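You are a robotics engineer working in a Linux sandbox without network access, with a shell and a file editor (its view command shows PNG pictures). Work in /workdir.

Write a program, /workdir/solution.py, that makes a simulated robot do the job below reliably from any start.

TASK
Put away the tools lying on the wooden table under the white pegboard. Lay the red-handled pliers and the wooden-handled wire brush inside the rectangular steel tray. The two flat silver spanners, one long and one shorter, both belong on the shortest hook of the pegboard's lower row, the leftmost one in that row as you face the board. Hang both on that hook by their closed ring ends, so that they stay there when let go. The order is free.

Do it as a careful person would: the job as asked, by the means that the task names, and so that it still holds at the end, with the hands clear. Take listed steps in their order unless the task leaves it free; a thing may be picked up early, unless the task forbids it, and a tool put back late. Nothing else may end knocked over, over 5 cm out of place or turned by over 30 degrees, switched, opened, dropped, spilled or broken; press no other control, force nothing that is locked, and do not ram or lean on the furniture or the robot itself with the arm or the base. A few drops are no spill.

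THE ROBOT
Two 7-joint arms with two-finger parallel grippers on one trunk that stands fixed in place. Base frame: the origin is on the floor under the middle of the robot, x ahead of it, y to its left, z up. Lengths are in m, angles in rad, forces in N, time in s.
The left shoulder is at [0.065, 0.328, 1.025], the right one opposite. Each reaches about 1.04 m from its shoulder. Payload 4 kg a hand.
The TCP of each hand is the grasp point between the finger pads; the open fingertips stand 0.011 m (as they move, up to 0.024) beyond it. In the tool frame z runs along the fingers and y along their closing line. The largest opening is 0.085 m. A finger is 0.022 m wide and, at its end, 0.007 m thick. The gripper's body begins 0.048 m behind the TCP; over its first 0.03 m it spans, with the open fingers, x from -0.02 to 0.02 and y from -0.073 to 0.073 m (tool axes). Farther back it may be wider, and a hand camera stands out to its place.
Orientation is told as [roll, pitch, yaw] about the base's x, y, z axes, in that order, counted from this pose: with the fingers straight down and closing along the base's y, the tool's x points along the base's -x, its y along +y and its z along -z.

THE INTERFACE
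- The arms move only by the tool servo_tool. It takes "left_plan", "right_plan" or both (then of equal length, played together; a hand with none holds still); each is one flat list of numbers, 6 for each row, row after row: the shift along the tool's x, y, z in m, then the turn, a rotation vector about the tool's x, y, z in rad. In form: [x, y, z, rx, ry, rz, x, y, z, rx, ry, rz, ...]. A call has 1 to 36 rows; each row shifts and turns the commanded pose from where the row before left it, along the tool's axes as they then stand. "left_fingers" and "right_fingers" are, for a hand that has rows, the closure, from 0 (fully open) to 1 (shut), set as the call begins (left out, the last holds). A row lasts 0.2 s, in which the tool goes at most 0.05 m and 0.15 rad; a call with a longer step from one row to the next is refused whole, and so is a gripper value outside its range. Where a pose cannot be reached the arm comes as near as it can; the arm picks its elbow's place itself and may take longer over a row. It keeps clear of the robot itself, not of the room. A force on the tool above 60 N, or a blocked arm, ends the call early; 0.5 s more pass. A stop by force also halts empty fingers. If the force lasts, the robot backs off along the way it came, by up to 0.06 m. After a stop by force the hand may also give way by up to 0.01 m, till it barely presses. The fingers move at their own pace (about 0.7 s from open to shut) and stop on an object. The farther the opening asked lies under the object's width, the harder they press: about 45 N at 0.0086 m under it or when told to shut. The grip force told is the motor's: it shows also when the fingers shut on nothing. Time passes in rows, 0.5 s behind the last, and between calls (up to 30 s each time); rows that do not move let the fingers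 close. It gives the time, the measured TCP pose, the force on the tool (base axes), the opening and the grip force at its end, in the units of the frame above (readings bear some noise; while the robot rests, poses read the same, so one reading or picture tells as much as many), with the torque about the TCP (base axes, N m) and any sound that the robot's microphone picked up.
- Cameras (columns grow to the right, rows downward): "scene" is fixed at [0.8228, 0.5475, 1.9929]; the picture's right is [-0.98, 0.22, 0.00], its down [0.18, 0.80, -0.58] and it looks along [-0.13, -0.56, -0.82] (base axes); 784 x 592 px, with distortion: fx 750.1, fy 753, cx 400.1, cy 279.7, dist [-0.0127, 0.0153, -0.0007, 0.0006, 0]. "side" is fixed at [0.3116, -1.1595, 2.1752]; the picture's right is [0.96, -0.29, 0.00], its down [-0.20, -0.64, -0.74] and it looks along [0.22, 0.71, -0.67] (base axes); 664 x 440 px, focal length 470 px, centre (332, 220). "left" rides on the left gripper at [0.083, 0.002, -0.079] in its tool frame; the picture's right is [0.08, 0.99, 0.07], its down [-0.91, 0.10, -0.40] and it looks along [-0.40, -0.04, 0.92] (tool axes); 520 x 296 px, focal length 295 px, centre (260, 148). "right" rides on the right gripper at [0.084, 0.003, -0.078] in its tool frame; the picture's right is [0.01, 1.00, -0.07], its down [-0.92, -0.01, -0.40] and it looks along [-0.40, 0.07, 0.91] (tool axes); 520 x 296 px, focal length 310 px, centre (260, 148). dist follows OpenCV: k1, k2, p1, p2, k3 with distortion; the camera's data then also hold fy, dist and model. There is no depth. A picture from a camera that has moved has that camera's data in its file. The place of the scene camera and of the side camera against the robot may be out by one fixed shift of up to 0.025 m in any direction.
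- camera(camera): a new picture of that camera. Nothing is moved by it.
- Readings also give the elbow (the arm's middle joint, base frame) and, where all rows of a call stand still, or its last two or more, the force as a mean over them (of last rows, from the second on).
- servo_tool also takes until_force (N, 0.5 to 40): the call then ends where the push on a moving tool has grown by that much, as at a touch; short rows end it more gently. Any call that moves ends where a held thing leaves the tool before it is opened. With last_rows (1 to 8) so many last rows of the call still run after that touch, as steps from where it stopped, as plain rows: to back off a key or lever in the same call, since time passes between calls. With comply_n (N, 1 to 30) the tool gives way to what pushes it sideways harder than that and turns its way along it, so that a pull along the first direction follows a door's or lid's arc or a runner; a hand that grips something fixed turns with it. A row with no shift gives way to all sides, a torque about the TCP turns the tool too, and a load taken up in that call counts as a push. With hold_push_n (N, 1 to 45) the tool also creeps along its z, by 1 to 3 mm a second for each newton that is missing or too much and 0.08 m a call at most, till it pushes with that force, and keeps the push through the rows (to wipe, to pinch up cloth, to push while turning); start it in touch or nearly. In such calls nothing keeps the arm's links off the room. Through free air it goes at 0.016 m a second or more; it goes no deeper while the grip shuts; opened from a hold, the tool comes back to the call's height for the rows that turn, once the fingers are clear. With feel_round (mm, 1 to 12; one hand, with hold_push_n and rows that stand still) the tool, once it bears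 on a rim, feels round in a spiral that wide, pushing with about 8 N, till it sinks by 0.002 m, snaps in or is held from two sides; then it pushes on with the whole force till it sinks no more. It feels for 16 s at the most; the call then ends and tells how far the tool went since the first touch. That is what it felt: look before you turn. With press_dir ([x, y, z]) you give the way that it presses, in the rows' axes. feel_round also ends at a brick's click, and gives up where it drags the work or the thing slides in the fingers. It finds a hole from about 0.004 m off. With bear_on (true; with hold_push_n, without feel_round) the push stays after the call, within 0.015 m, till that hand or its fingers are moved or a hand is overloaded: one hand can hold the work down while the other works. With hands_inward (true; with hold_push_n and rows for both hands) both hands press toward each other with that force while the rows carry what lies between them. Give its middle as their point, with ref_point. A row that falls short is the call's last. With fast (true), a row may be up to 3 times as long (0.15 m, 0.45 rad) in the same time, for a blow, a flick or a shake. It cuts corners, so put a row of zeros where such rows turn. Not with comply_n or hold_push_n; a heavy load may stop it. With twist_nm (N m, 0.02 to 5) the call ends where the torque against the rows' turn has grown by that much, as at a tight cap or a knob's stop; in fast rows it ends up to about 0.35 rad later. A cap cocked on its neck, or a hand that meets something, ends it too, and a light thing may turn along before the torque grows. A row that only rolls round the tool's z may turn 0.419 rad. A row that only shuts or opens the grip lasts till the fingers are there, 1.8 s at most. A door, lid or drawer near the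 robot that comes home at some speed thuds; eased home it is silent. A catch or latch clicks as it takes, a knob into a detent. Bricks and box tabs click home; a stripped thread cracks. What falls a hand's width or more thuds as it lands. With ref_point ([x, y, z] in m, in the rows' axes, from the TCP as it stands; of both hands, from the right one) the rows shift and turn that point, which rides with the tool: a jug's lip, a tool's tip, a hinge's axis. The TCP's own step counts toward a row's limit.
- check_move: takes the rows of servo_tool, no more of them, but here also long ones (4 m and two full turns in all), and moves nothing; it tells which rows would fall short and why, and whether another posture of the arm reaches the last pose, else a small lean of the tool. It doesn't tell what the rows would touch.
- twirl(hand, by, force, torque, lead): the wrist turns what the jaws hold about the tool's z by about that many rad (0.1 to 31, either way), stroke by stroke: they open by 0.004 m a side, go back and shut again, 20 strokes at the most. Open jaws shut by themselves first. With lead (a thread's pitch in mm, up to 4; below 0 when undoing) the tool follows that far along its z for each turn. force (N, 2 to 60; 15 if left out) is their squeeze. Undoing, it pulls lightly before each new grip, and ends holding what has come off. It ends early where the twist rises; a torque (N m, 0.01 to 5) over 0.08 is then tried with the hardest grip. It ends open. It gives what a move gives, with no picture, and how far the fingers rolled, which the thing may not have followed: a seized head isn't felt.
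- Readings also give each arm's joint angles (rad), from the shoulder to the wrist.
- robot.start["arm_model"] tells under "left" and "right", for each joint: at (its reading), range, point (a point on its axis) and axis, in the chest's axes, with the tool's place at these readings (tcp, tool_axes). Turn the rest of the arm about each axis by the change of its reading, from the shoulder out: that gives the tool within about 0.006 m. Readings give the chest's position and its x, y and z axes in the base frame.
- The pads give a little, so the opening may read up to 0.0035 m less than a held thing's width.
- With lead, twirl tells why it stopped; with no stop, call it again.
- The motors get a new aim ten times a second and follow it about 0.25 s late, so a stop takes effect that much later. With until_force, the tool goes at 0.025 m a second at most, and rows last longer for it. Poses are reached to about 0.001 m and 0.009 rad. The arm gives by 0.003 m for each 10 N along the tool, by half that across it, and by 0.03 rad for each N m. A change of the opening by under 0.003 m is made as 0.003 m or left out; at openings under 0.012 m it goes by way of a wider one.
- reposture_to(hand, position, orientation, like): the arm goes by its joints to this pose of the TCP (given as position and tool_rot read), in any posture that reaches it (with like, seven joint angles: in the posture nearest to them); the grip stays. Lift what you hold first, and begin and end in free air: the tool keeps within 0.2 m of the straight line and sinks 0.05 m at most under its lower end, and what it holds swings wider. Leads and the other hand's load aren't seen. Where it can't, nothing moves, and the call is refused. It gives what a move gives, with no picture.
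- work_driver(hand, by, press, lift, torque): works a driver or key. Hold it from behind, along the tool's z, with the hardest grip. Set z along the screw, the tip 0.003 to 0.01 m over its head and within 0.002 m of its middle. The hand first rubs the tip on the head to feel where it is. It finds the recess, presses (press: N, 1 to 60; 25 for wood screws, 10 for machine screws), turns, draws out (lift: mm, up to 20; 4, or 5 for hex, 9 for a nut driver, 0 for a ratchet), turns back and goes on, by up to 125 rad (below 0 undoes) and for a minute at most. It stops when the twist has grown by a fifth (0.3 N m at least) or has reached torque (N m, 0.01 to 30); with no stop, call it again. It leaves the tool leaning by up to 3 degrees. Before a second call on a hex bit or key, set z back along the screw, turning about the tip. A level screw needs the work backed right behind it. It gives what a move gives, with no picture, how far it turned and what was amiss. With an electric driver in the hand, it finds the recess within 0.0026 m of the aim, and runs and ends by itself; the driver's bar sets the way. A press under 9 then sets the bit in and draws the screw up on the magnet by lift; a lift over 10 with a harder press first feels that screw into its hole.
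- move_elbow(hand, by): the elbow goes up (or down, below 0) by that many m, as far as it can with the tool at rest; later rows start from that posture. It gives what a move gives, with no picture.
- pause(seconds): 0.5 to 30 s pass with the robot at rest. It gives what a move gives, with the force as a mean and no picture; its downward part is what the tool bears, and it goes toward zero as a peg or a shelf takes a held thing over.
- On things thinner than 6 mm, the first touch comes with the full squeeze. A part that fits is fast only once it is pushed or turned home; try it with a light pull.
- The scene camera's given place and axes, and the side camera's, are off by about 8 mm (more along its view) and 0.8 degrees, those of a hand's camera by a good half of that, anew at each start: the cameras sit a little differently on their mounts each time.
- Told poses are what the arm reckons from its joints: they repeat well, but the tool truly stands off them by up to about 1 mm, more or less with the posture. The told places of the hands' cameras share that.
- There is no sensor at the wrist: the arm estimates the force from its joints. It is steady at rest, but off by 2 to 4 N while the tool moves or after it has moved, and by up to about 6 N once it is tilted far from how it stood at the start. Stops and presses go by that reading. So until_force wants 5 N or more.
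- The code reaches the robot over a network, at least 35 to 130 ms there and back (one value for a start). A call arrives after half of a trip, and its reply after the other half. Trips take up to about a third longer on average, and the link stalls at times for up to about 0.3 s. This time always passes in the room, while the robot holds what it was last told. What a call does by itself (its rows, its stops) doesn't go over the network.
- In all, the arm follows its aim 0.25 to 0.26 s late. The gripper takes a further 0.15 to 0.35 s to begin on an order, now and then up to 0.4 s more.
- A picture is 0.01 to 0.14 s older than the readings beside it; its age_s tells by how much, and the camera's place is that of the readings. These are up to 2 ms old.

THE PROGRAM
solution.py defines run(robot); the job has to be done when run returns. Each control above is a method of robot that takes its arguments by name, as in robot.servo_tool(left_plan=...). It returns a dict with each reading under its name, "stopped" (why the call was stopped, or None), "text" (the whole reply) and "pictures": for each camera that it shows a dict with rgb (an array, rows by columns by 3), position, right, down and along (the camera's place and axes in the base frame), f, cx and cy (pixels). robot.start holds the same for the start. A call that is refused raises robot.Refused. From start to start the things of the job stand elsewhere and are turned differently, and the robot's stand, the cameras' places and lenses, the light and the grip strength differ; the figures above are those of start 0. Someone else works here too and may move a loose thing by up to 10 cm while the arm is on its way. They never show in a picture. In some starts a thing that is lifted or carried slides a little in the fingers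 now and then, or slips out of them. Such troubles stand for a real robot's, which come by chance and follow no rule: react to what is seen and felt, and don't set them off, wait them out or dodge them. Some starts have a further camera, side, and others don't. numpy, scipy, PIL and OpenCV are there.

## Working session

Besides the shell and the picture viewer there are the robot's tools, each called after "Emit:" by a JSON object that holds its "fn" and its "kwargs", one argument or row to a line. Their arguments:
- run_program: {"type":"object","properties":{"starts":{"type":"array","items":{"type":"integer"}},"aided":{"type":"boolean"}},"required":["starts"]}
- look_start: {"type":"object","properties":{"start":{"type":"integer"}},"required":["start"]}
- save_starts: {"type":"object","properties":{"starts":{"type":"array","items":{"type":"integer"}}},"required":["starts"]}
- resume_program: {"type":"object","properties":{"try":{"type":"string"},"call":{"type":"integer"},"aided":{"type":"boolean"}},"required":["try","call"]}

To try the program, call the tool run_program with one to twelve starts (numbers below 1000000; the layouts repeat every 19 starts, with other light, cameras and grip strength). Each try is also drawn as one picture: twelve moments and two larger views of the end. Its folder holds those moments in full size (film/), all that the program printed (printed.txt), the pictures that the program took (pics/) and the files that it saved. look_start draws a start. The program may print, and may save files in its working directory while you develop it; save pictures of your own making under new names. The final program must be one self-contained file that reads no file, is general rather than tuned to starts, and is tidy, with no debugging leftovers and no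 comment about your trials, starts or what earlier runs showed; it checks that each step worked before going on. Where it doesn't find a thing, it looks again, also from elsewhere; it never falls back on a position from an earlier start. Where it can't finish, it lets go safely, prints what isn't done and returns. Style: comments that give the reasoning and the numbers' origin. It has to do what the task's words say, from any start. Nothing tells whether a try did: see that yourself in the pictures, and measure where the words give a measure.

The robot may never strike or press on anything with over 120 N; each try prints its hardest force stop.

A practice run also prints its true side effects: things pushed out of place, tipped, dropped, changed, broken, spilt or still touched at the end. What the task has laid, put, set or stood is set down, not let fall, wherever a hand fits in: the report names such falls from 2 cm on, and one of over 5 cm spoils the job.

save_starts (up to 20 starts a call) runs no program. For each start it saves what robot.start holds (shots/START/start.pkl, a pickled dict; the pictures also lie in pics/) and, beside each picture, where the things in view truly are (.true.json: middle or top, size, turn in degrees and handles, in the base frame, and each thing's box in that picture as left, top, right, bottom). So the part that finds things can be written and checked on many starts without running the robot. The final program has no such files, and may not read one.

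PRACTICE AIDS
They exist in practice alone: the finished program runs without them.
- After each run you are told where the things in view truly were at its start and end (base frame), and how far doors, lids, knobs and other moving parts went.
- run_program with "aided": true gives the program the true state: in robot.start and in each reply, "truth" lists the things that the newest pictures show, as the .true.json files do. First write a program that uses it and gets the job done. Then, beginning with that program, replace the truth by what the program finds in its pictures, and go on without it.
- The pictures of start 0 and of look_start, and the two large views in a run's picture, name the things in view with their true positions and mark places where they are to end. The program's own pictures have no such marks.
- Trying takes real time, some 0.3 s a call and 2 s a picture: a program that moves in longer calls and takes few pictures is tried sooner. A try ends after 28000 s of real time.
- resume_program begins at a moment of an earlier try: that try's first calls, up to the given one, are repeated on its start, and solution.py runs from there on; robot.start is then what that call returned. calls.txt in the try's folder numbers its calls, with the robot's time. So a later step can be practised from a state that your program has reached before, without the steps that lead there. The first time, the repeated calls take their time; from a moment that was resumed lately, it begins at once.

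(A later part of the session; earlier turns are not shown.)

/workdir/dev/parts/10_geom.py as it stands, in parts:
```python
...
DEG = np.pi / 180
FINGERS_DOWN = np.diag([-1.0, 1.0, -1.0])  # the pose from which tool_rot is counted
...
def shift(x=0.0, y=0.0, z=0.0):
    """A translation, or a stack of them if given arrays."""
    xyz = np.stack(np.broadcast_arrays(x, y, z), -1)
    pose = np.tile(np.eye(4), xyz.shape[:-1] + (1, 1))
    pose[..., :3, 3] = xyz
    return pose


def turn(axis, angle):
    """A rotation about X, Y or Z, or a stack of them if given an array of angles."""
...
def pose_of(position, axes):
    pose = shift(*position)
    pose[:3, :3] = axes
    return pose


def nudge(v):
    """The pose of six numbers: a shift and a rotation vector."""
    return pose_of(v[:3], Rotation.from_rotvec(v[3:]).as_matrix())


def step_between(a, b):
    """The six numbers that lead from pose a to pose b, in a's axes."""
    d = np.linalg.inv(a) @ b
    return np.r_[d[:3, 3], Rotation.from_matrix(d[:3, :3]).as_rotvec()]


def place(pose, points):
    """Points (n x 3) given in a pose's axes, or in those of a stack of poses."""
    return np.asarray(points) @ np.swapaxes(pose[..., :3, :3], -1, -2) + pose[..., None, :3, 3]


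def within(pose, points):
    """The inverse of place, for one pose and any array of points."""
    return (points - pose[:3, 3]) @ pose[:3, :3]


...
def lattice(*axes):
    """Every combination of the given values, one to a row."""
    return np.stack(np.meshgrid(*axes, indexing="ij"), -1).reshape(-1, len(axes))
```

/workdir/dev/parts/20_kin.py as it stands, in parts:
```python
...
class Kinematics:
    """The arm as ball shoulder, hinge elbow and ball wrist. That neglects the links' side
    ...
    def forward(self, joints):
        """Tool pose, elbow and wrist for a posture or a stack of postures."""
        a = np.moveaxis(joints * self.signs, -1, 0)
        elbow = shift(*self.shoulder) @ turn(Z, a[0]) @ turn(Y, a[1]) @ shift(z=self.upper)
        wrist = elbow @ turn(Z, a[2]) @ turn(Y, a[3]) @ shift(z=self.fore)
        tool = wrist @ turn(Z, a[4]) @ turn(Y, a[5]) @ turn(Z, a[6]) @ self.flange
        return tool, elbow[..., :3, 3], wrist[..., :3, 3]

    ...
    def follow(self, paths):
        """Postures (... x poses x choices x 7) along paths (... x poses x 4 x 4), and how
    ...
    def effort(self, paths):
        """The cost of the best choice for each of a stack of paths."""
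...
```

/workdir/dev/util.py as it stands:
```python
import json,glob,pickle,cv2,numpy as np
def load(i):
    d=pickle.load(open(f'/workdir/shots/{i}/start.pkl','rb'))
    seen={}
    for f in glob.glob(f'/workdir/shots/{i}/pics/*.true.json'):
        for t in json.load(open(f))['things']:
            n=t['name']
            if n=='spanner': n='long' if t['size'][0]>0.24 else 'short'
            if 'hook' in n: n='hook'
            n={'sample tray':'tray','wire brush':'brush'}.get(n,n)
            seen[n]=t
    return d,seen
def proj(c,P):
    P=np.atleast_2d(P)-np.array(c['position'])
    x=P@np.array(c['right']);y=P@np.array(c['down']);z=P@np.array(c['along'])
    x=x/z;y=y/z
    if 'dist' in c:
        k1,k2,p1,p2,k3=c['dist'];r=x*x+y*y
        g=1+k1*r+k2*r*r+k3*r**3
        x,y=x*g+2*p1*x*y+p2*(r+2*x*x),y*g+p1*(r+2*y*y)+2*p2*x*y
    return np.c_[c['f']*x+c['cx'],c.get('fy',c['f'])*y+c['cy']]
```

```bash
cd /workdir/dev; cat e3.py; cat e4.py; cat base0.py | head -80; ls ../runs; ls ../runs/010_start11 | head; head -c 3000 ../runs/010_start11/printed.txt; head -20 ../runs/010_start11/calls.txt
```

```text
def run(robot):
    T=truth(robot.start['truth']);a=A(robot,'left');M=np.linalg.inv(mount(robot,'left'))
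    zt=T['tray']['foot_top_z'][0]
    H=shift(*T['hook']['top'])@turn(Z,(T['hook']['yaw']+90)*DEG)
    a.joints([0,0.1,0,1.4,0,1.5,1.57])
    lean=40*DEG
    for name,R,side,depth in (('long',0.017,-1,0.014),('short',0.0135,1,-0.006)):
        t=T[name];th=t['size'][2]
        # frame: origin under the ring's centre, x from the open end to the ring
        S=shift(*t['centre'][:2],zt)@turn(Z,t['yaw']*DEG+np.pi)@shift(t['size'][0]/2-R)
        G=S@shift(-0.09)@turn(Y,-lean)@turn(X,np.pi)@shift(0.011,0,-0.024)
        ring=np.linalg.inv(G)@S@shift(z=th/2)
        c=np.array(t['centre'])
        if a.go(gaze(c,0.22,heading(S)-np.pi/2,-85*DEG)@M) or a.go(gaze(c,0.22,heading(S)+np.pi/2,-85*DEG)@M): a.pic(name+' top')
        a.line(shift(z=0.05)@a.pose)
        if not a.go(shift(z=0.15)@G,G): continue
        a.pic(name+' hover')
        a.line(shift(z=0.012)@G,grip=0.04,still=2);a.pic(name+' low')
        for z in (0.004,0.002,0,-0.002,-0.004): a.line(shift(z=z)@G,still=3,tag='z%.3f'%z)
        a.line(shift(z=0.012)@G,still=2)
        a.line(shift(z=-0.012)@G,step=0.0015,until_force=6,tag='touch');print(a.last['text'][:200])
        a.line(still=3)
        a.line(G,still=2)
        a.line(grip=0,still=6,tag='close');a.pic(name+' closed')
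        a.line(shift(z=0.15)@G,still=2);print(a.pic(name+' lifted')['truth'].get(name))
        def at(x,z,el):
            return H@shift(x,side*0.012,z)@turn(Y,(el-90)*DEG)@np.linalg.inv(ring)
        path=[at(-0.12,0.03,42),at(-0.032,0.031,42),at(-0.0246,0.0155,42),at(-0.020,0.006,42),at(-0.015,-0.001,34),at(-0.008,-0.003,22),at(depth,-0.004,8)]
        if not a.go(*path): return
        a.pic(name+' pre')
        for P in path[1:]:
            a.line(P,step=0.01,ang=0.04,still=2);print(a.pic(name+' thread')['truth'].get(name))
        a.line(shift(z=-(R*0.64-0.003))@path[-1],step=0.002,still=2);a.pic(name+' seat')
        a.line(grip=0.03,still=5,tag='open');a.pic(name+' open')
        a.line(a.pose@shift(z=-0.08),step=0.01);print(a.pic(name+' back')['truth'].get(name))
        a.go(gaze(H[:3,3]-0.05*Z,0.26,heading(H)+0.5,-0.2)@M);print(a.pic(name+' check')['truth'].get(name))
        a.line(a.pose@shift(z=-0.08))
def run(robot):
    T=truth(robot.start['truth']);zt=T['tray']['foot_top_z'][0]
    A.tell=lambda s,P,tag='':None
    arms=[A(robot,h) for h in ('left','right')]
    for a in arms: a.joints([-0.4,0.0,0,1.5,0,1.5,1.57])
    lean=40*DEG
    for name,R in (('long',0.017),('short',0.0135)):
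        t=T[name];th=t['size'][2]
        S=shift(*t['centre'][:2],zt)@turn(Z,t['yaw']*DEG+np.pi)@shift(t['size'][0]/2-R)
        G=S@shift(-0.09)@turn(Y,-lean)@turn(X,np.pi)@shift(0.011,0,-0.024)
        c=[a.kin.effort(np.array([[shift(z=0.15)@G,G]]))[0] for a in arms]
        if not np.isfinite(min(c)): continue
        a=arms[np.argmin(c)];out=[]
        def rep(tag):
            t=truth(a.last['truth']).get(name)
            if not t: return
            F=a.pose@np.linalg.inv(G)@S
            p=within(F,np.array(t['centre']))+[t['size'][0]/2-R,0,-th/2]
            out.append('%s@%.0f x%.0f z%.0f a%.0f w%.1f'%(tag,a.last['t'],p[0]*1e3,p[2]*1e3,t['tilt']-np.arccos(F[2,2])/DEG,a.last[a.h+'_width']*1e3))
        a.go(shift(z=0.15)@G,G)
        a.line(shift(z=0.008)@G,grip=0.04,still=2)
        a.line(shift(z=-0.012)@G,step=0.0015,until_force=6)
        a.line(grip=0,still=6);a.pic(name+' closed');f=a.last[a.h+'_finger_force']
        a.line(shift(z=0.02)@G,step=0.004);rep('lift')
        a.line(shift(z=0.15)@G,step=0.015);rep('up')
        a.last=robot.pause(seconds=10);rep('wait')
        U=shift(z=0.15)@G
        a.line(U@turn(Y,25*DEG),ang=0.05);rep('tilt')
        a.last=robot.pause(seconds=10);rep('wait')
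        a.line(U,ang=0.05);rep('back')
        for k in range(2):
            a.line(shift(x=-0.1,z=0.1)@U,U,step=0.04);rep('move')
        q=a.q;q[6]-=np.sign(q[6])*1.5;q0=a.q;a.joints(q);a.joints(q0,U);rep('roll')
        a.line(shift(z=0.001)@G,step=0.01,until_force=8);a.line(grip=0.04,still=4);a.line(U)
        print(name,a.h,f,' | '.join(out))
        a.joints([-0.4,0.0,0,1.5,0,1.5,1.57])
import time, pickle
import numpy as np, cv2
from scipy.spatial.transform import Rotation as Rot
R0=np.diag([-1.,1,-1])
UP=np.array([0,0,1.])
def unit(v): return np.asarray(v,float)/np.linalg.norm(v)
def rotv(v): return Rot.from_rotvec(v).as_matrix()
def from_rpy(a): return Rot.from_euler('xyz',a).as_matrix()@R0
def to_rpy(R):
    import warnings
    with warnings.catch_warnings():
        warnings.simplefilter('ignore')
        return Rot.from_matrix(R@R0).as_euler('xyz')
def axes(z,x):
    z=unit(z);x=unit(x-z*(z@x));return np.c_[x,np.cross(z,x),z]
class Kin:
    def __init__(s,start,h):
        m=start['arm_model'][h];c=np.array(start['chest position'])
        s.q0=np.array(m['at']);s.lim=np.array(m['range']);s.pt=np.array(m['point'])+c
        s.ax=np.array([unit(a) for a in m['axis']]);s.tcp=np.array(m['tcp'])+c;s.R=np.array(m['tool_axes']).T
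    def fk(s,q):
        R=np.eye(3);t=np.zeros(3);P=[];A=[]
        for i in range(7):
            P.append(R@s.pt[i]+t);A.append(R@s.ax[i])
            Ri=rotv(s.ax[i]*(q[i]-s.q0[i]))
            t=t+R@(s.pt[i]-Ri@s.pt[i]);R=R@Ri
        return R@s.tcp+t,R@s.R,np.array(P),np.array(A)
    def ik(s,p,R,q):
        q=np.array(q,float)
        for k in range(100):
            pp,RR,P,A=s.fk(q)
            e=np.r_[p-pp,0.3*Rot.from_matrix(R@RR.T).as_rotvec()]
            if np.linalg.norm(e)<1e-4: return q
            J=np.r_[np.cross(A,pp-P).T,0.3*A.T]
            d=J.T@np.linalg.solve(J@J.T+1e-4*np.eye(6),e)
            q=np.clip(q+d*min(1,0.3/np.abs(d).max()),s.lim[:,0],s.lim[:,1])
        return None
class Bot:
    def __init__(s,robot):
        s.r=robot;s.last=robot.start;s.log=[]
    def pose(s,h): return np.array(s.last[h+'_position']),from_rpy(s.last[h+'_tool_rot'])
    def q(s,h): return np.array(s.last[h+'_joint angles'])
    def move(s,h,p,R,step=0.04,turn=0.12,grip=None,still=0,**kw):
        p0,Ra=s.pose(h);w=Rot.from_matrix(Ra.T@R).as_rotvec()
        n=int(max(1,np.ceil(np.linalg.norm(p-p0)/step),np.ceil(np.linalg.norm(w)/turn)))
        rows=[np.r_[(Ra@rotv(w*k/n)).T@(p-p0)/n,w/n] for k in range(n)]+[np.zeros(6)]*still
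        if grip is not None: kw[h+'_fingers']=grip
        for k in range(0,len(rows),36):
            s.last=s.r.servo_tool(**{h+'_plan':np.ravel(rows[k:k+36]).tolist()},**kw)
            if s.last['stopped']: break
        s.tell(h,p,R)
        return s.last
    def tell(s,h,p,R):
        p1,R1=s.pose(h)
        print('t %.1f'%s.last['t'],h,'p',p1,'err',np.round((p1-p)*1000,1),np.round(Rot.from_matrix(R1@R.T).as_rotvec(),3),'q',s.q(h),'F',s.last[h+'_contact_force'],'w',s.last[h+'_width'],s.last['stopped'])
    def repost(s,h,p,R,like=None):
        kw={} if like is None else {'like':list(map(float,like))}
        s.last=s.r.reposture_to(hand=h,position=list(map(float,p)),orientation=to_rpy(R).tolist(),**kw)
        s.tell(h,p,R)
    def pic(s,h,tag=''):
        r=s.r.camera(camera=h);c=dict(r['pictures'][h]);c['tag']=tag;c['cam']=h
        c['read']={k:v for k,v in s.last.items() if k not in('pictures','text')}
        c['truth']=r.get('truth')
        s.log.append(c);s.rep=r;return c
    def save(s): pickle.dump(s.log,open('log.pkl','wb'))
def truth(l):
    o={}
    for t in l:
        n=t['name']
        if n=='spanner': n='long' if t['size'][0]>0.24 else 'short'
        if 'hook' in n: n='hook'
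        o[{'sample tray':'tray','wire brush':'brush'}.get(n,n)]=t
    return o
def jmove(b,K,h,q,n=1):
    q0=b.q(h);q=np.array(q,float)
    for k in range(1,n+1):
        qq=q0+(q-q0)*k/n;p,R,_,_=K.fk(qq)
        print('  want',np.round(qq,3))
        try: b.repost(h,p,Rot.from_matrix(R).as_matrix(),qq)
        except b.r.Refused as e: print('REFUSED',e)
002_start11
003_start1
004_start0
005_start5
007_start8
008_start8
009_start10
009_start17
009_start27
009_start6
009_start8
010_start0
010_start11
010_start6
calls.txt
film
film.png
pics
printed.txt
solution.py
REF [ 0.   -0.35  0.01  1.2  -0.    1.33  0.  ] [ 0.38  0.08 -0.31  1.25 -0.27  0.35  0.44]
REF [ 0.22 -0.13 -0.13  1.22 -0.13  0.84  0.22] [ 0.38  0.08 -0.31  1.25 -0.27  0.35  0.44]
REF [ 0.39  0.09 -0.3   1.23 -0.27  0.36  0.45] [ 0.76  0.51 -0.63  1.3  -0.53 -0.63  0.89]
REF [ 0.39  0.09 -0.3   1.23 -0.27  0.36  0.45] [ 0.57  0.3  -0.47  1.27 -0.4  -0.14  0.67]
REF [ 0.59  0.31 -0.45  1.25 -0.35 -0.13  0.62] [ 0.76  0.51 -0.63  1.3  -0.53 -0.63  0.89]
REF [ 0.59  0.31 -0.45  1.25 -0.35 -0.13  0.62] [ 0.67  0.41 -0.54  1.27 -0.44 -0.38  0.75]
REF [ 0.69  0.39 -0.45  1.25 -0.33 -0.33  0.59] [ 0.76  0.51 -0.63  1.3  -0.53 -0.63  0.89]
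REF [ 0.76  0.47 -0.48  1.3  -0.33 -0.48  0.57] [ 1.07  0.6  -0.54  1.11 -0.75 -0.74  1.15]
REF [ 0.76  0.47 -0.48  1.3  -0.33 -0.48  0.57] [ 0.92  0.54 -0.51  1.21 -0.54 -0.61  0.86]
REF [ 0.77  0.52 -0.52  1.25 -0.31 -0.51  0.62] [ 0.92  0.54 -0.51  1.21 -0.54 -0.61  0.86]
REF [ 0.77  0.53 -0.53  1.23 -0.3  -0.48  0.6 ] [ 1.07  0.6  -0.54  1.11 -0.75 -0.74  1.15]
REF [ 0.77  0.53 -0.53  1.23 -0.3  -0.48  0.6 ] [ 0.92  0.56 -0.54  1.17 -0.52 -0.61  0.87]
REF [ 0.85  0.55 -0.47  1.17 -0.36 -0.49  0.64] [ 1.07  0.6  -0.54  1.11 -0.75 -0.74  1.15]
REF [ 1.04  0.55 -0.35  1.16 -0.6  -0.56  0.88] [ 1.28  0.51 -0.17  0.72  0.05  0.23  0.64]
REF [ 1.04  0.55 -0.35  1.16 -0.6  -0.56  0.88] [ 1.16  0.53 -0.26  0.94 -0.28 -0.16  0.76]
REF [ 1.04  0.55 -0.35  1.16 -0.6  -0.56  0.88] [ 1.1   0.54 -0.3   1.05 -0.44 -0.36  0.82]
REF [ 0.97  0.61 -0.47  1.02 -0.32 -0.37  0.81] [ 1.16  0.53 -0.26  0.94 -0.28 -0.16  0.76]
REF [ 1.03  0.6  -0.44  0.89 -0.35 -0.18  0.98] [ 1.28  0.51 -0.17  0.72  0.05  0.23  0.64]
REF [ 1.03  0.6  -0.44  0.89 -0.35 -0.18  0.98] [ 1.16  0.56 -0.31  0.8  -0.15  0.03  0.81]
REF [ 1.06  0.6  -0.38  0.77 -0.35  0.03  1.12] [ 1.28  0.51 -0.17  0.72  0.05  0.23  0.64]
REF [ 1.21  0.56 -0.11  0.71 -0.34  0.19  1.03] [1.53 0.48 0.   0.27 0.7  1.03 0.41]
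REF [ 1.21  0.56 -0.11  0.71 -0.34  0.19  1.03] [ 1.37  0.52 -0.06  0.49  0.18  0.61  0.72]
REF [ 1.21  0.56 -0.11  0.71 -0.34  0.19  1.03] [ 1.29  0.54 -0.08  0.6  -0.08  0.4   0.88]
REF [ 1.28  0.56  0.01  0.62 -0.26  0.35  1.02] [ 1.37  0.52 -0.06  0.49  0.18  0.61  0.72]
REF [ 1.32  0.58 -0.04  0.5   0.02  0.57  0.87] [1.53 0.48 0.   0.27 0.7  1.03 0.41]
REF [ 1.32  0.58 -0.04  0.5   0.02  0.57  0.87] [ 1.42  0.53 -0.02  0.39  0.36  0.8   0.64]
REF [ 1.4   0.55 -0.16  0.35  0.5   0.84  0.6 ] [1.53 0.48 0.   0.27 0.7  1.03 0.41]
REF [ 1.3   0.66 -1.7   0.29  2.16  1.18  0.39] [ 1.    0.7  -1.11  0.9   1.03  0.02 -0.06]
REF [ 1.3   0.66 -1.7   0.29  2.16  1.18  0.39] [ 1.15  0.68 -1.4   0.6   1.6   0.6   0.16]
REF [ 1.3   0.66 -1.7   0.29  2.16  1.18  0.39] [ 1.23  0.67 -1.55  0.45  1.88  0.89  0.28]
REF [ 1.24  0.74 -1.81  0.44  2.1   0.94  0.36] [ 1.15  0.68 -1.4   0.6   1.6   0.6   0.16]
REF [ 1.2   0.76 -1.84  0.48  2.07  0.9   0.36] [ 1.    0.7  -1.11  0.9   1.03  0.02 -0.06]
REF [ 1.2   0.76 -1.84  0.48  2.07  0.9   0.36] [ 1.1   0.73 -1.47  0.69  1.51 5.5 s reposture_to
2 10.8 s reposture_to
3 10.8 s camera
4 13.6 s reposture_to
5 13.6 s camera
6 15.4 s reposture_to
7 21.2 s reposture_to
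8 26.5 s reposture_to
9 26.6 s camera
10 29.3 s reposture_to
11 29.3 s camera
12 31.1 s reposture_to
13 31.1 s camera
14 31.2 s camera
15 33.6 s reposture_to
16 35.2 s reposture_to
17 36.7 s reposture_to
18 38.2 s reposture_to
19 39.7 s reposture_to
20 40.9 s servo_tool
```

```bash
cd /workdir/dev; cat > show.py <<'E'
import sys,pickle,cv2,numpy as np,glob
L=pickle.load(open(glob.glob(f'/workdir/runs/{sys.argv[1]}*/log.pkl')[0],'rb'))
idx=eval(sys.argv[2]) if len(sys.argv)>2 else range(len(L))
n=int(sys.argv[3]) if len(sys.argv)>3 else 3
ims=[]
for k in idx:
    im=cv2.resize(L[k]['rgb'][...,::-1].copy(),(520,296));cv2.putText(im,f"{k} {L[k].get('tag','')}",(5,20),0,.6,(0,0,255),1);ims.append(im)
while len(ims)%n: ims.append(ims[0]*0)
cv2.imwrite('/workdir/dev/a.png',np.vstack([np.hstack(ims[k:k+n]) for k in range(0,len(ims),n)]))
E
python show.py 010_start0 "range(31)" 4
```

```text
(no output)
```

View /workdir/dev/a.png

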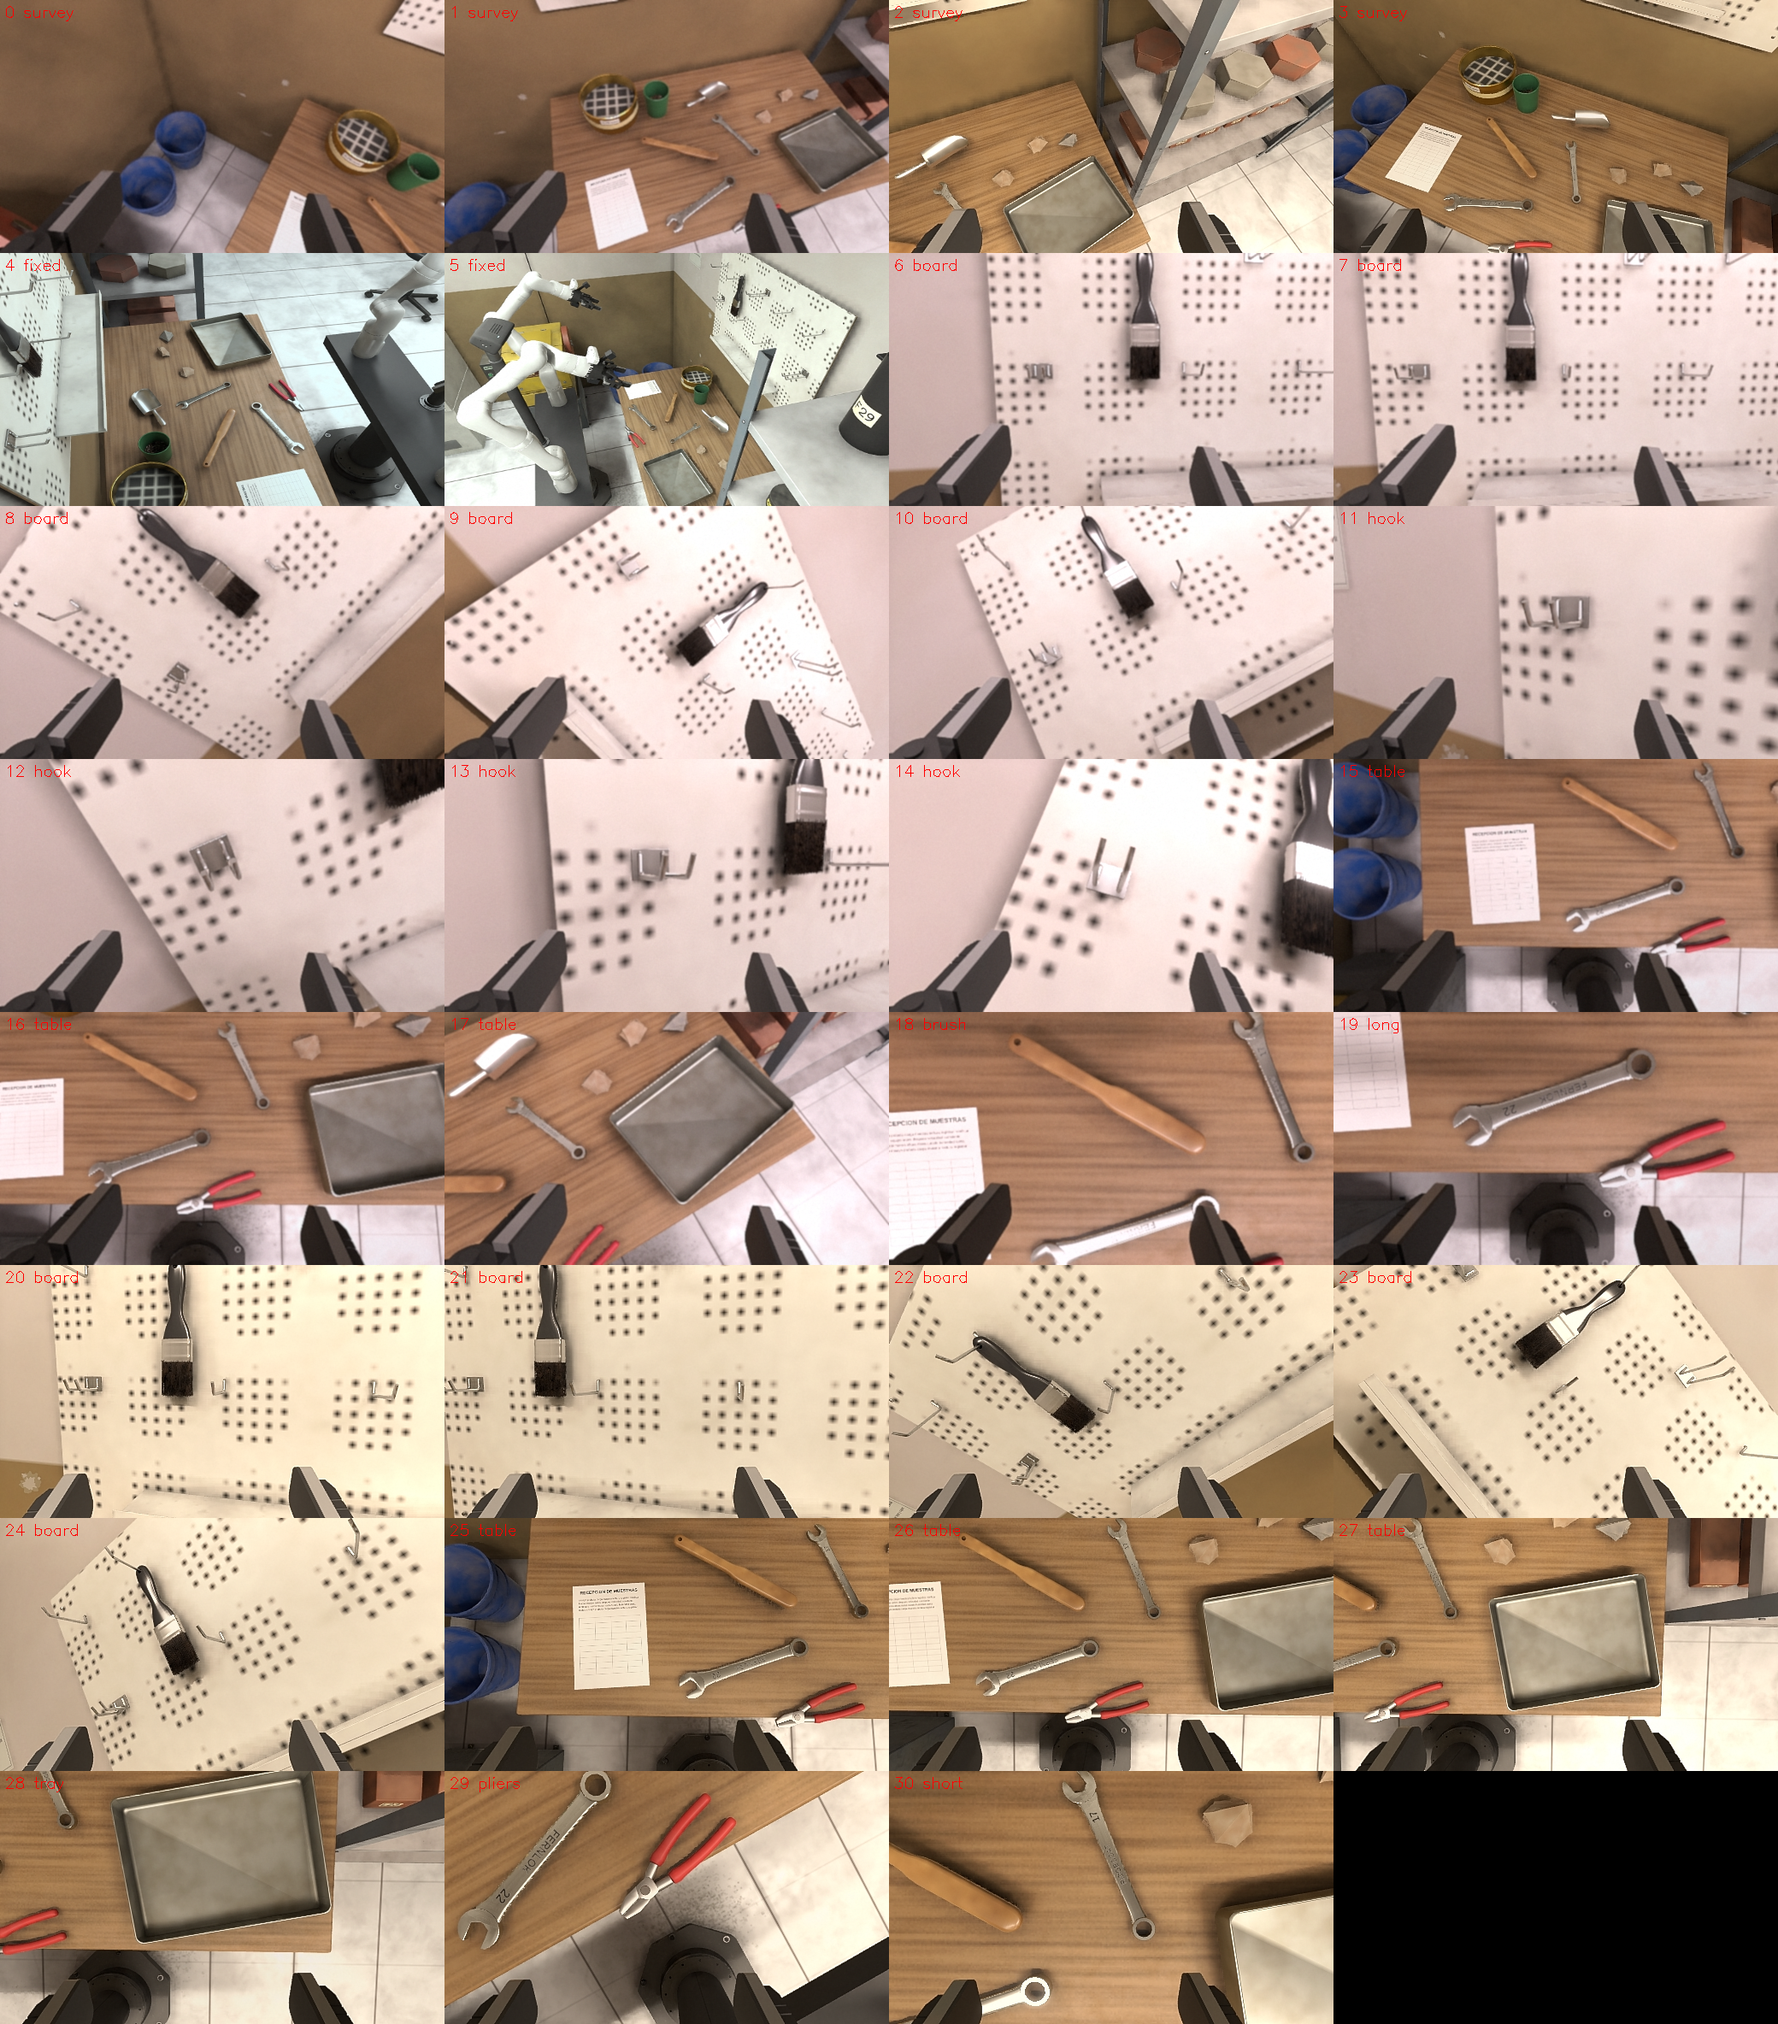

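```bash
cd /workdir/dev; for r in 010_start0 010_start6; do echo $r; head -40 ../runs/$r/printed.txt; done; grep -h -i "refus" ../runs/00[2-9]*/printed.txt | sort | uniq -c | cut -c1-400 | head; grep -i refus ../runs/010_start0/calls.txt | head -5; rm -rf ../runs/010_start11/printed.txt; df -h /workdir | tail -1
```

```text
010_start0
REF [-0.13 -0.01 -0.38  1.48 -0.09  0.3   0.29] [-0.57  0.31 -1.05  1.77 -0.23 -0.74  0.62]
REF [-0.35  0.18 -0.72  1.61 -0.18 -0.22  0.49] [-0.57  0.31 -1.05  1.77 -0.23 -0.74  0.62]
REF [-0.26  0.27 -0.88  1.08  0.87  0.5   0.3 ] [-0.02  0.37 -0.44  1.49  0.37 -0.4  -0.25]
REF [-0.03  0.38 -0.44  1.48  0.37 -0.4  -0.25] [ 0.21  0.47  0.    1.9  -0.13 -1.3  -0.81]
REF [ 0.18  0.56  0.01  1.88  0.13 -1.44  0.61] [ 0.22  0.87 -0.42  0.69 -0.96 -0.85  1.52]
REF [-0.05  0.7  -0.02  0.51 -0.57  0.54  0.98] [-0.33  0.89 -0.41  0.65 -1.58  0.65  1.89]
REF [-0.2   0.8  -0.26  0.57 -1.04  0.58  1.44] [-0.33  0.89 -0.41  0.65 -1.58  0.65  1.89]
REF [-0.09  0.97 -0.19  0.73 -0.86 -0.18  0.9 ] [ 0.14  1.03  0.    0.84 -0.16 -1.02 -0.03]
REF [ 0.07  0.02 -0.31  1.41 -0.22  0.25  0.37] [-0.07  0.39 -0.84  1.64 -0.45 -0.84  0.76]
REF [ 0.07  0.02 -0.31  1.41 -0.22  0.25  0.37] [-0.    0.21 -0.57  1.52 -0.33 -0.29  0.56]
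REF [-0.22  0.46 -1.26  1.09 -1.43 -0.75  1.14] [ 0.13  0.57 -0.63  1.72 -0.2  -1.12  1.54]
REF [ 0.15  0.59 -0.6   1.7  -0.2  -1.12  1.52] [ 0.21  0.76 -0.51  1.68 -0.14 -1.56 -0.01]
31
010_start6
REF [ 0.37  0.03  1.01  1.67  0.31  0.13 -0.58] [ 0.58  0.49  1.88  2.1   0.34 -1.08 -0.93]
REF [ 0.34 -0.24  0.79  1.54  0.66  0.21  0.31] [-0.06  0.39  0.93  2.23 -0.15 -1.41 -1.37]
REF [ 0.56 -0.11  1.12  2.1   1.28 -0.32 -1.87] [-0.06  0.39  0.93  2.23 -0.15 -1.41 -1.37]
REF [ 0.2   0.09  0.96  2.19  0.56 -0.85 -1.57] [-0.06  0.39  0.93  2.23 -0.15 -1.41 -1.37]
REF [-1.18  0.48 -0.02  1.   -1.5   0.65  1.76] [-1.28  0.75  0.    0.95 -2.07  1.12  1.87]
REF [-1.24  0.61 -0.02  0.98 -1.77  0.88  1.81] [-1.28  0.75  0.    0.95 -2.07  1.12  1.87]
REF [-1.09  0.79  0.01  1.13 -0.98 -0.13  0.65] [-0.9   0.82  0.    1.31 -0.02 -1.38 -0.43]
REF [ 0.01 -0.35  0.02  1.2  -0.    1.33  0.01] [ 0.46  0.12 -0.28  1.22 -0.23  0.26  0.4 ]
REF [ 0.22 -0.12 -0.14  1.21 -0.13  0.78  0.21] [ 0.46  0.12 -0.28  1.22 -0.23  0.26  0.4 ]
REF [ 0.41  0.13 -0.33  1.22 -0.21  0.25  0.38] [ 0.9   0.59 -0.57  1.24 -0.46 -0.82  0.79]
REF [ 0.41  0.13 -0.33  1.22 -0.21  0.25  0.38] [ 0.66  0.36 -0.45  1.23 -0.33 -0.29  0.59]
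REF [ 0.66  0.37 -0.44  1.21 -0.35 -0.28  0.6 ] [ 0.9   0.59 -0.57  1.24 -0.46 -0.82  0.79]
REF [ 0.66  0.37 -0.44  1.21 -0.35 -0.28  0.6 ] [ 0.78  0.48 -0.5   1.22 -0.4  -0.55  0.69]
REF [ 0.72  0.45 -0.48  1.21 -0.26 -0.44  0.52] [ 0.9   0.59 -0.57  1.24 -0.46 -0.82  0.79]
REF [ 0.85  0.52 -0.44  1.24 -0.33 -0.61  0.57] [ 0.63  0.54 -0.61  1.33 -0.22 -0.72  0.52]
REF [ 0.85  0.52 -0.44  1.24 -0.33 -0.61  0.57] [ 0.74  0.53 -0.52  1.28 -0.28 -0.66  0.54]
REF [ 1.06  0.46  0.04  0.44  0.44  0.73 -1.24] [ 1.29  0.87  0.    1.26 -0.19 -1.12  1.2 ]
REF [ 1.06  0.46  0.04  0.44  0.44  0.73 -1.24] [ 1.17  0.66  0.02  0.85  0.13 -0.19 -0.02]
REF [ 1.06  0.46  0.04  0.44  0.44  0.73 -1.24] [ 1.11  0.56  0.03  0.64  0.29  0.27 -0.63]
REF [ 1.04  0.56 -0.16  0.64  0.53  0.29 -0.76] [ 1.17  0.66  0.02  0.85  0.13 -0.19 -0.02]
REF [ 1.21  0.59  0.25  0.87  0.78 -0.16 -0.91] [ 1.29  0.87  0.    1.26 -0.19 -1.12  1.2 ]
REF [ 1.21  0.59  0.25  0.87  0.78 -0.16 -0.91] [ 1.25  0.73  0.12  1.07  0.3  -0.64  0.15]
REF [ 1.43  0.69  0.71  1.03  0.43 -0.6  -0.6 ] [ 1.29  0.87  0.    1.26 -0.19 -1.12  1.2 ]
REF [ 0.62  0.21 -0.03  0.96  0.04  1.08 -0.04] [ 1.26  0.77  0.    0.72  0.05  0.84 -0.05]
REF [ 0.93  0.49 -0.03  0.85  0.06  0.95 -0.05] [ 1.26  0.77  0.    0.72  0.05  0.84 -0.05]
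REF [ 1.07  0.63 -0.06  0.78  0.09  0.9  -0.07] [ 1.26  0.77  0.    0.72  0.05  0.84 -0.05]
31
      1 REFUSED it found no way there; nothing moved
      1 REFUSED it found no way there; nothing moved [-0.058  0.501  0.92   1.693  0.22   0.197  0.213] [ 0.43  0.44  1.86  1.71  1.21 -0.67 -1.61] dev 0.07168179290830809 0.0
      2 Refused: it found no way there; nothing moved
/dev/vda        252G  1.8G   80G   3% /
```

```bash
cd /workdir/dev; python - <<'E'
import pickle,cv2,numpy as np,glob
from util import *
d,T=load(0)
print(d['arm_model']['left']['range']); print(T['long']); print(T['pliers']); print(T['tray']); print(T['hook']); print(T.keys())
ims=[]
for f in sorted(glob.glob('../runs/009*/log.pkl')):
    for c in pickle.load(open(f,'rb')): ims.append(c['rgb'][...,::-1])
L=pickle.load(open('../runs/008_start8/log.pkl','rb'))
ims+= [L[k]['rgb'][...,::-1] for k in (18,19,20,21,22,23)]
ims=[i[:220,130:390] for i in ims]
while len(ims)%6: ims.append(ims[0]*0)
cv2.imwrite('a.png',np.vstack([np.hstack(ims[k:k+6]) for k in range(0,len(ims),6)]))
E
```

```text
[[-3.05433, 3.05433], [-2.19911, 2.19911], [-3.05433, 3.05433], [0.03491, 2.53073], [-3.05433, 3.05433], [-2.04204, 2.04204], [-3.05433, 3.05433]]
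{'name': 'spanner', 'centre': [0.513, 0.017, 0.767], 'size': [0.264, 0.051, 0.014], 'yaw': 108.0, 'tilt': 1, 'foot_top_z': [0.758, 0.775], 'handles': [[0.514, 0.018, 0.767]], 'box': [12, 112, 155, 163]}
{'name': 'pliers', 'centre': [0.437, -0.12, 0.769], 'size': [0.173, 0.04, 0.016], 'yaw': 107.0, 'tilt': 1, 'foot_top_z': [0.759, 0.778], 'handles': [[0.441, -0.161, 0.768]], 'box': [0, 67, 35, 97]}
{'name': 'sample tray', 'centre': [0.558, -0.471, 0.783], 'size': [0.3, 0.22, 0.045], 'yaw': 99.0, 'tilt': 0, 'foot_top_z': [0.761, 0.806]}
{'name': 'bottom left pegboard hook', 'top': [1.025, 0.258, 1.423], 'size': [0.006, 0.025], 'yaw': -91.0}
dict_keys(['pliers', 'tray', 'brush', 'long', 'hook', 'short', 'intake form'])
```

View /workdir/dev/a.png

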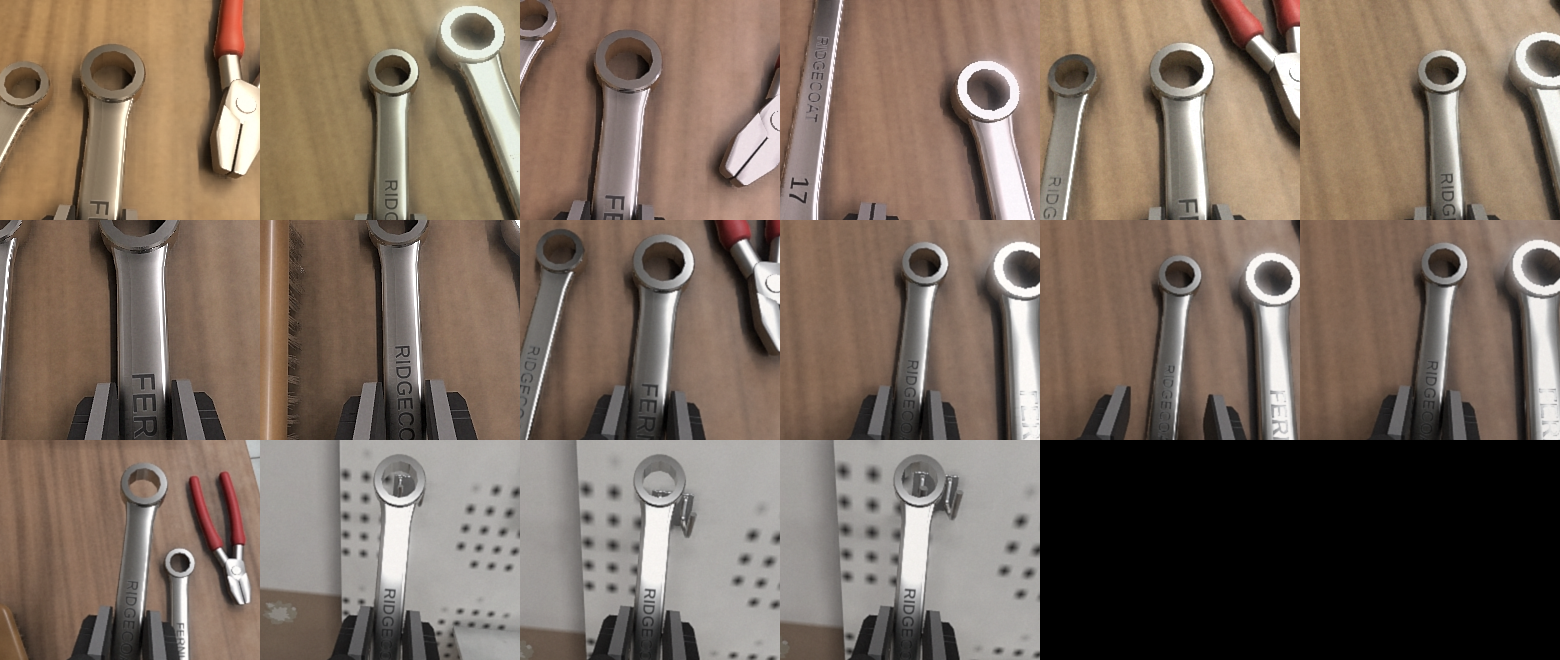

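```bash
cd /workdir/dev; cat > parts/30_arm.py <<'E'
# --------------------------------------------------------------------------------------
# Moving an arm.
# --------------------------------------------------------------------------------------

WIDEST = 0.085  # the gripper's largest opening
FINGERTIP = 0.024  # how far the nearly shut fingers stand beyond the TCP
PAD = 0.011  # half a finger's width
# The outermost points of fingers, camera and wrist, in the tool's axes.
HAND = np.array([[0, 0.05, FINGERTIP], [0, -0.05, FINGERTIP], [0.11, 0.045, -0.075],
                 [0.11, -0.045, -0.075], [-0.065, 0, -0.075], [0, 0, -0.35]])
# The start pose of the tool, but with the elbow on top, from where all postures are near.
UNFOLDED = np.array([0, -0.1, 0, 1.5, 0, 1.6, 1.57])
PARKED = np.array([0, -0.5, 0, 1.7, 0, 1.6, 0])  # within 0.25 m of the shoulder's axis
ABOVE_CLUTTER = 0.17  # the tallest things on the table stand 0.12 high
OFF_BOARD = 0.19  # the longest hooks stand out by 0.15


class Trouble(Exception):
    """A step did not work; the text says which."""


class View:
    """A picture, with the pose of its camera (x right, y down, z along the view)."""

    def __init__(self, picture):
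        axes = np.column_stack([picture["right"], picture["down"], picture["along"]])
        self.pose = pose_of(picture["position"], Rotation.from_matrix(axes).as_matrix())
        self.rgb = picture["rgb"].astype(np.float32)
        self.size = np.array(self.rgb.shape[1::-1])
        self.focal, self.centre = picture["f"], np.array([picture["cx"], picture["cy"]])


class Arm:
    def __init__(self, robot, side, room):
        self.robot, self.side, self.room = robot, side, room
        self.reply = robot.start
        self.kin = Kinematics(robot.start["arm_model"][side], robot.start["chest position"])
        self.aim = self.pose  # rows count from the commanded pose, not from the measured one
        self.mount = np.linalg.inv(self.pose) @ View(robot.start["pictures"][side]).pose
        self.load = np.empty((0, 3))  # the outermost points of what it holds

    def read(self, name):
        return np.array(self.reply[f"{self.side}_{name}"])

    @property
    def pose(self):
        axes = Rotation.from_euler("xyz", self.read("tool_rot")).as_matrix() @ FINGERS_DOWN
        return pose_of(self.read("position"), axes)

    def is_at(self, pose):
        off = step_between(pose, self.pose)
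        return np.linalg.norm(off[:3]) < 0.006 and np.linalg.norm(off[3:]) < 0.04

    def move(self, *poses, speed=0.15, opening=None, rest=0, **options):
        """Go straight from pose to pose and tell whether the last one was reached."""
        stride = np.array([0.2 * speed, min(0.14, 0.02 + 0.7 * speed)])  # a row lasts 0.2 s
        rows = []
        for pose in poses:
            way = step_between(self.aim, pose)
            count = int(np.ceil((np.linalg.norm(way.reshape(2, 3), axis=1) / stride).max() - 1e-4))
            rows += [step_between(nudge(way * k / count), nudge(way * (k + 1) / count))
                     for k in range(count)]
            self.aim = pose
        rows += [np.zeros(6)] * rest
        if opening is not None:
            options[f"{self.side}_fingers"] = float(1 - opening / WIDEST)
        for first in range(0, len(rows), 36):
            options[f"{self.side}_plan"] = np.ravel(rows[first:first + 36]).tolist()
            self.reply = self.robot.servo_tool(**options)
            if self.reply["stopped"]:
                self.aim = self.pose
                return False
        if not self.is_at(self.aim):
            self.aim = self.pose
            return False
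        return True

    def reposture(self, pose, joints):
        with warnings.catch_warnings():  # at gimbal lock any of the equal answers will do
            warnings.simplefilter("ignore")
            angles = Rotation.from_matrix(pose[:3, :3] @ FINGERS_DOWN).as_euler("xyz")
        try:
            self.reply = self.robot.reposture_to(hand=self.side, position=pose[:3, 3].tolist(),
                                                 orientation=angles.tolist(), like=joints.tolist())
        except self.robot.Refused:
            return False
        self.aim = pose if self.is_at(pose) else self.pose
        return self.is_at(pose)

    def in_free_air(self, poses, load=None):
        """The poses, raised over the things on the table and drawn back from the board."""
        if self.room.board is None:
            return poses
        points = place(poses, np.vstack([HAND, self.load if load is None else load]))
        up = np.clip(self.room.table + ABOVE_CLUTTER - points[..., 2].min(-1), 0, None)
        back = np.clip(within(self.room.board, points)[..., 0].max(-1) + OFF_BOARD, 0, None)
        return shift(*np.multiply.outer(self.room.board[:2, 0], -back), up) @ poses

    def swing(self, joints, goal=None):
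        """Go to a posture along the way that evenly turning joints would take."""
        start = self.read("joint angles")
        count = int(np.abs(joints - start).max() / 0.1) + 2
        way = self.in_free_air(self.kin.forward(np.linspace(start, joints, count))[0])
        goal = way[-1] if goal is None else goal
        return self.move(*way[1:-1], goal, speed=0.15 if len(self.load) else 0.24)

    def travel(self, *path):
        """Go through free air to the start of a path, in a posture that can follow it."""
        self.move(self.in_free_air(self.aim))
        entry = self.in_free_air(path[0])
        joints, cost = self.kin.follow(np.array([entry, *path]))
        cost = cost + 0.03 * ((joints[0] - self.read("joint angles")) ** 2).sum(-1)
        if not np.isfinite(cost.min()):
            return False
        self.want = joints[0, cost.argmin()]
        return self.swing(self.want, entry) and self.move(path[0])


E
cat > expbase.py <<'E'
import pickle,time
def truth(l):
    o={}
    for t in l or []:
        n=t['name']
        if n=='spanner': n='long' if t['size'][0]>0.24 else 'short'
        if 'hook' in n: n='hook'
        o[{'sample tray':'tray','wire brush':'brush'}.get(n,n)]=t
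    return o
LOG=[]
def pic(s,tag='',cam=None):
    cam=cam or s.side;r=s.robot.camera(camera=cam);c=dict(r['pictures'][cam]);c['tag']=tag;c['cam']=cam;c['tool']=s.pose;c['width']=float(s.read('width'))
    c['truth']=truth(r.get('truth'));LOG.append(c);return c
def gaze(target,dist,az,el,roll=0):
    return shift(*target)@turn(Z,az)@turn(Y,np.pi/2-el)@turn(Z,roll-np.pi/2)@shift(z=-dist)
class Room0: board=None;table=None
E
cat > e6.py <<'E'
def run(robot):
    T=truth(robot.start['truth']);room=Room0()
    arms=[Arm(robot,h,room) for h in ('left','right')]
    AHEAD=np.array([0,-0.45,0,2.1,0,-0.35,0.])
    for a in arms:
        a.M=np.linalg.inv(a.mount)
        print(a.reposture(a.kin.forward(UNFOLDED)[0],UNFOLDED),a.read('joint angles').round(2))
    for a in arms:
        for az in (0,-0.55,0.55):
            ok=a.swing(AHEAD+[az,0,0,0,0,0,0]);T.update(pic(a,'ahead')['truth']);print(ok,a.read('joint angles').round(2))
        ok=a.swing(PARKED);print(ok,a.read('joint angles').round(2),a.reply['t'])
    zt=T['tray']['foot_top_z'][0]
    yaw=(T['hook']['yaw']+90)*DEG;H=shift(*T['hook']['top'])@turn(Z,yaw)
    room.board=H@shift(0.033);room.table=zt
    def best(a,C,pref):
        P=np.array(C)@a.M;c=a.kin.effort(P[:,None])+pref
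        if not np.isfinite(c.min()): return False
        ok=a.travel(P[c.argmin()]);print('%.0f'%a.reply['t'],a.side[0],ok,a.want.round(1),(a.read('joint angles')-a.want).round(1));return ok
    hang=min(arms,key=lambda a:np.linalg.norm(a.kin.shoulder-H[:3,3]))
    for a in arms:
        aim=place(H,[[0.03,-0.12 if a is hang else -0.25,0]])[0]
        d=(aim-a.kin.shoulder)*[1,1,0];az=np.arctan2(d[1],d[0]);az=yaw+0.6*(az-yaw);D=max(0.45,np.linalg.norm(d)-0.62)
        for dx,daz,el,roll in ((0,0,-0.1,0),(0,0.25,-0.3,0.9),(0,-0.25,0.2,-0.9),(0,0.1,0.25,0.5)):
            ds=D+np.arange(0,0.3,0.03)
            if best(a,[gaze(aim,x,az+daz,el,roll)@shift(dx) for x in ds],ds*10): pic(a,'board')
        if a is hang:
            for daz,el,roll in ((0.45,-0.15,0),(0,-0.45,0.4),(-0.45,-0.15,0),(0,0.3,-0.3)):
                ds=0.2+np.arange(0,0.2,0.01)
                if best(a,[gaze(H[:3,3],x,yaw+daz,el,roll) for x in ds],ds*30): pic(a,'hook')
        def table(p,dist,tag):
            o=lattice(np.arange(-90,91,30)*DEG,np.array([-85,-75,-65,-55])*DEG)
            if best(a,[gaze(p,dist,yaw+u,e)@turn(X,-8*DEG) for u,e in o],o[:,0]**2+4*(o[:,1]+85*DEG)**2): pic(a,tag)
        for y in (-0.1,-0.4,-0.7): table(place(H,[[-0.38,y,-0.662]])[0],0.55,'table')
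        for k in ('tray','pliers','brush','long','short'):
            p=np.array(T[k]['centre'])
            if a is min(arms,key=lambda a:np.linalg.norm(a.kin.shoulder-p)): table(p,0.42 if k=='tray' else 0.32,k)
        a.swing(PARKED);print(a.read('joint angles').round(2))
        a.reply=robot.move_elbow(hand=a.side,by=0.3);print(a.read('joint angles').round(2),a.reply['t'])
    LOG[0]['T']=T
    pickle.dump(LOG,open('log.pkl','wb'));print(len(LOG))
E
cat parts/10_geom.py parts/20_kin.py parts/30_arm.py expbase.py e6.py > ../solution.py
```

```text
(no output)
```

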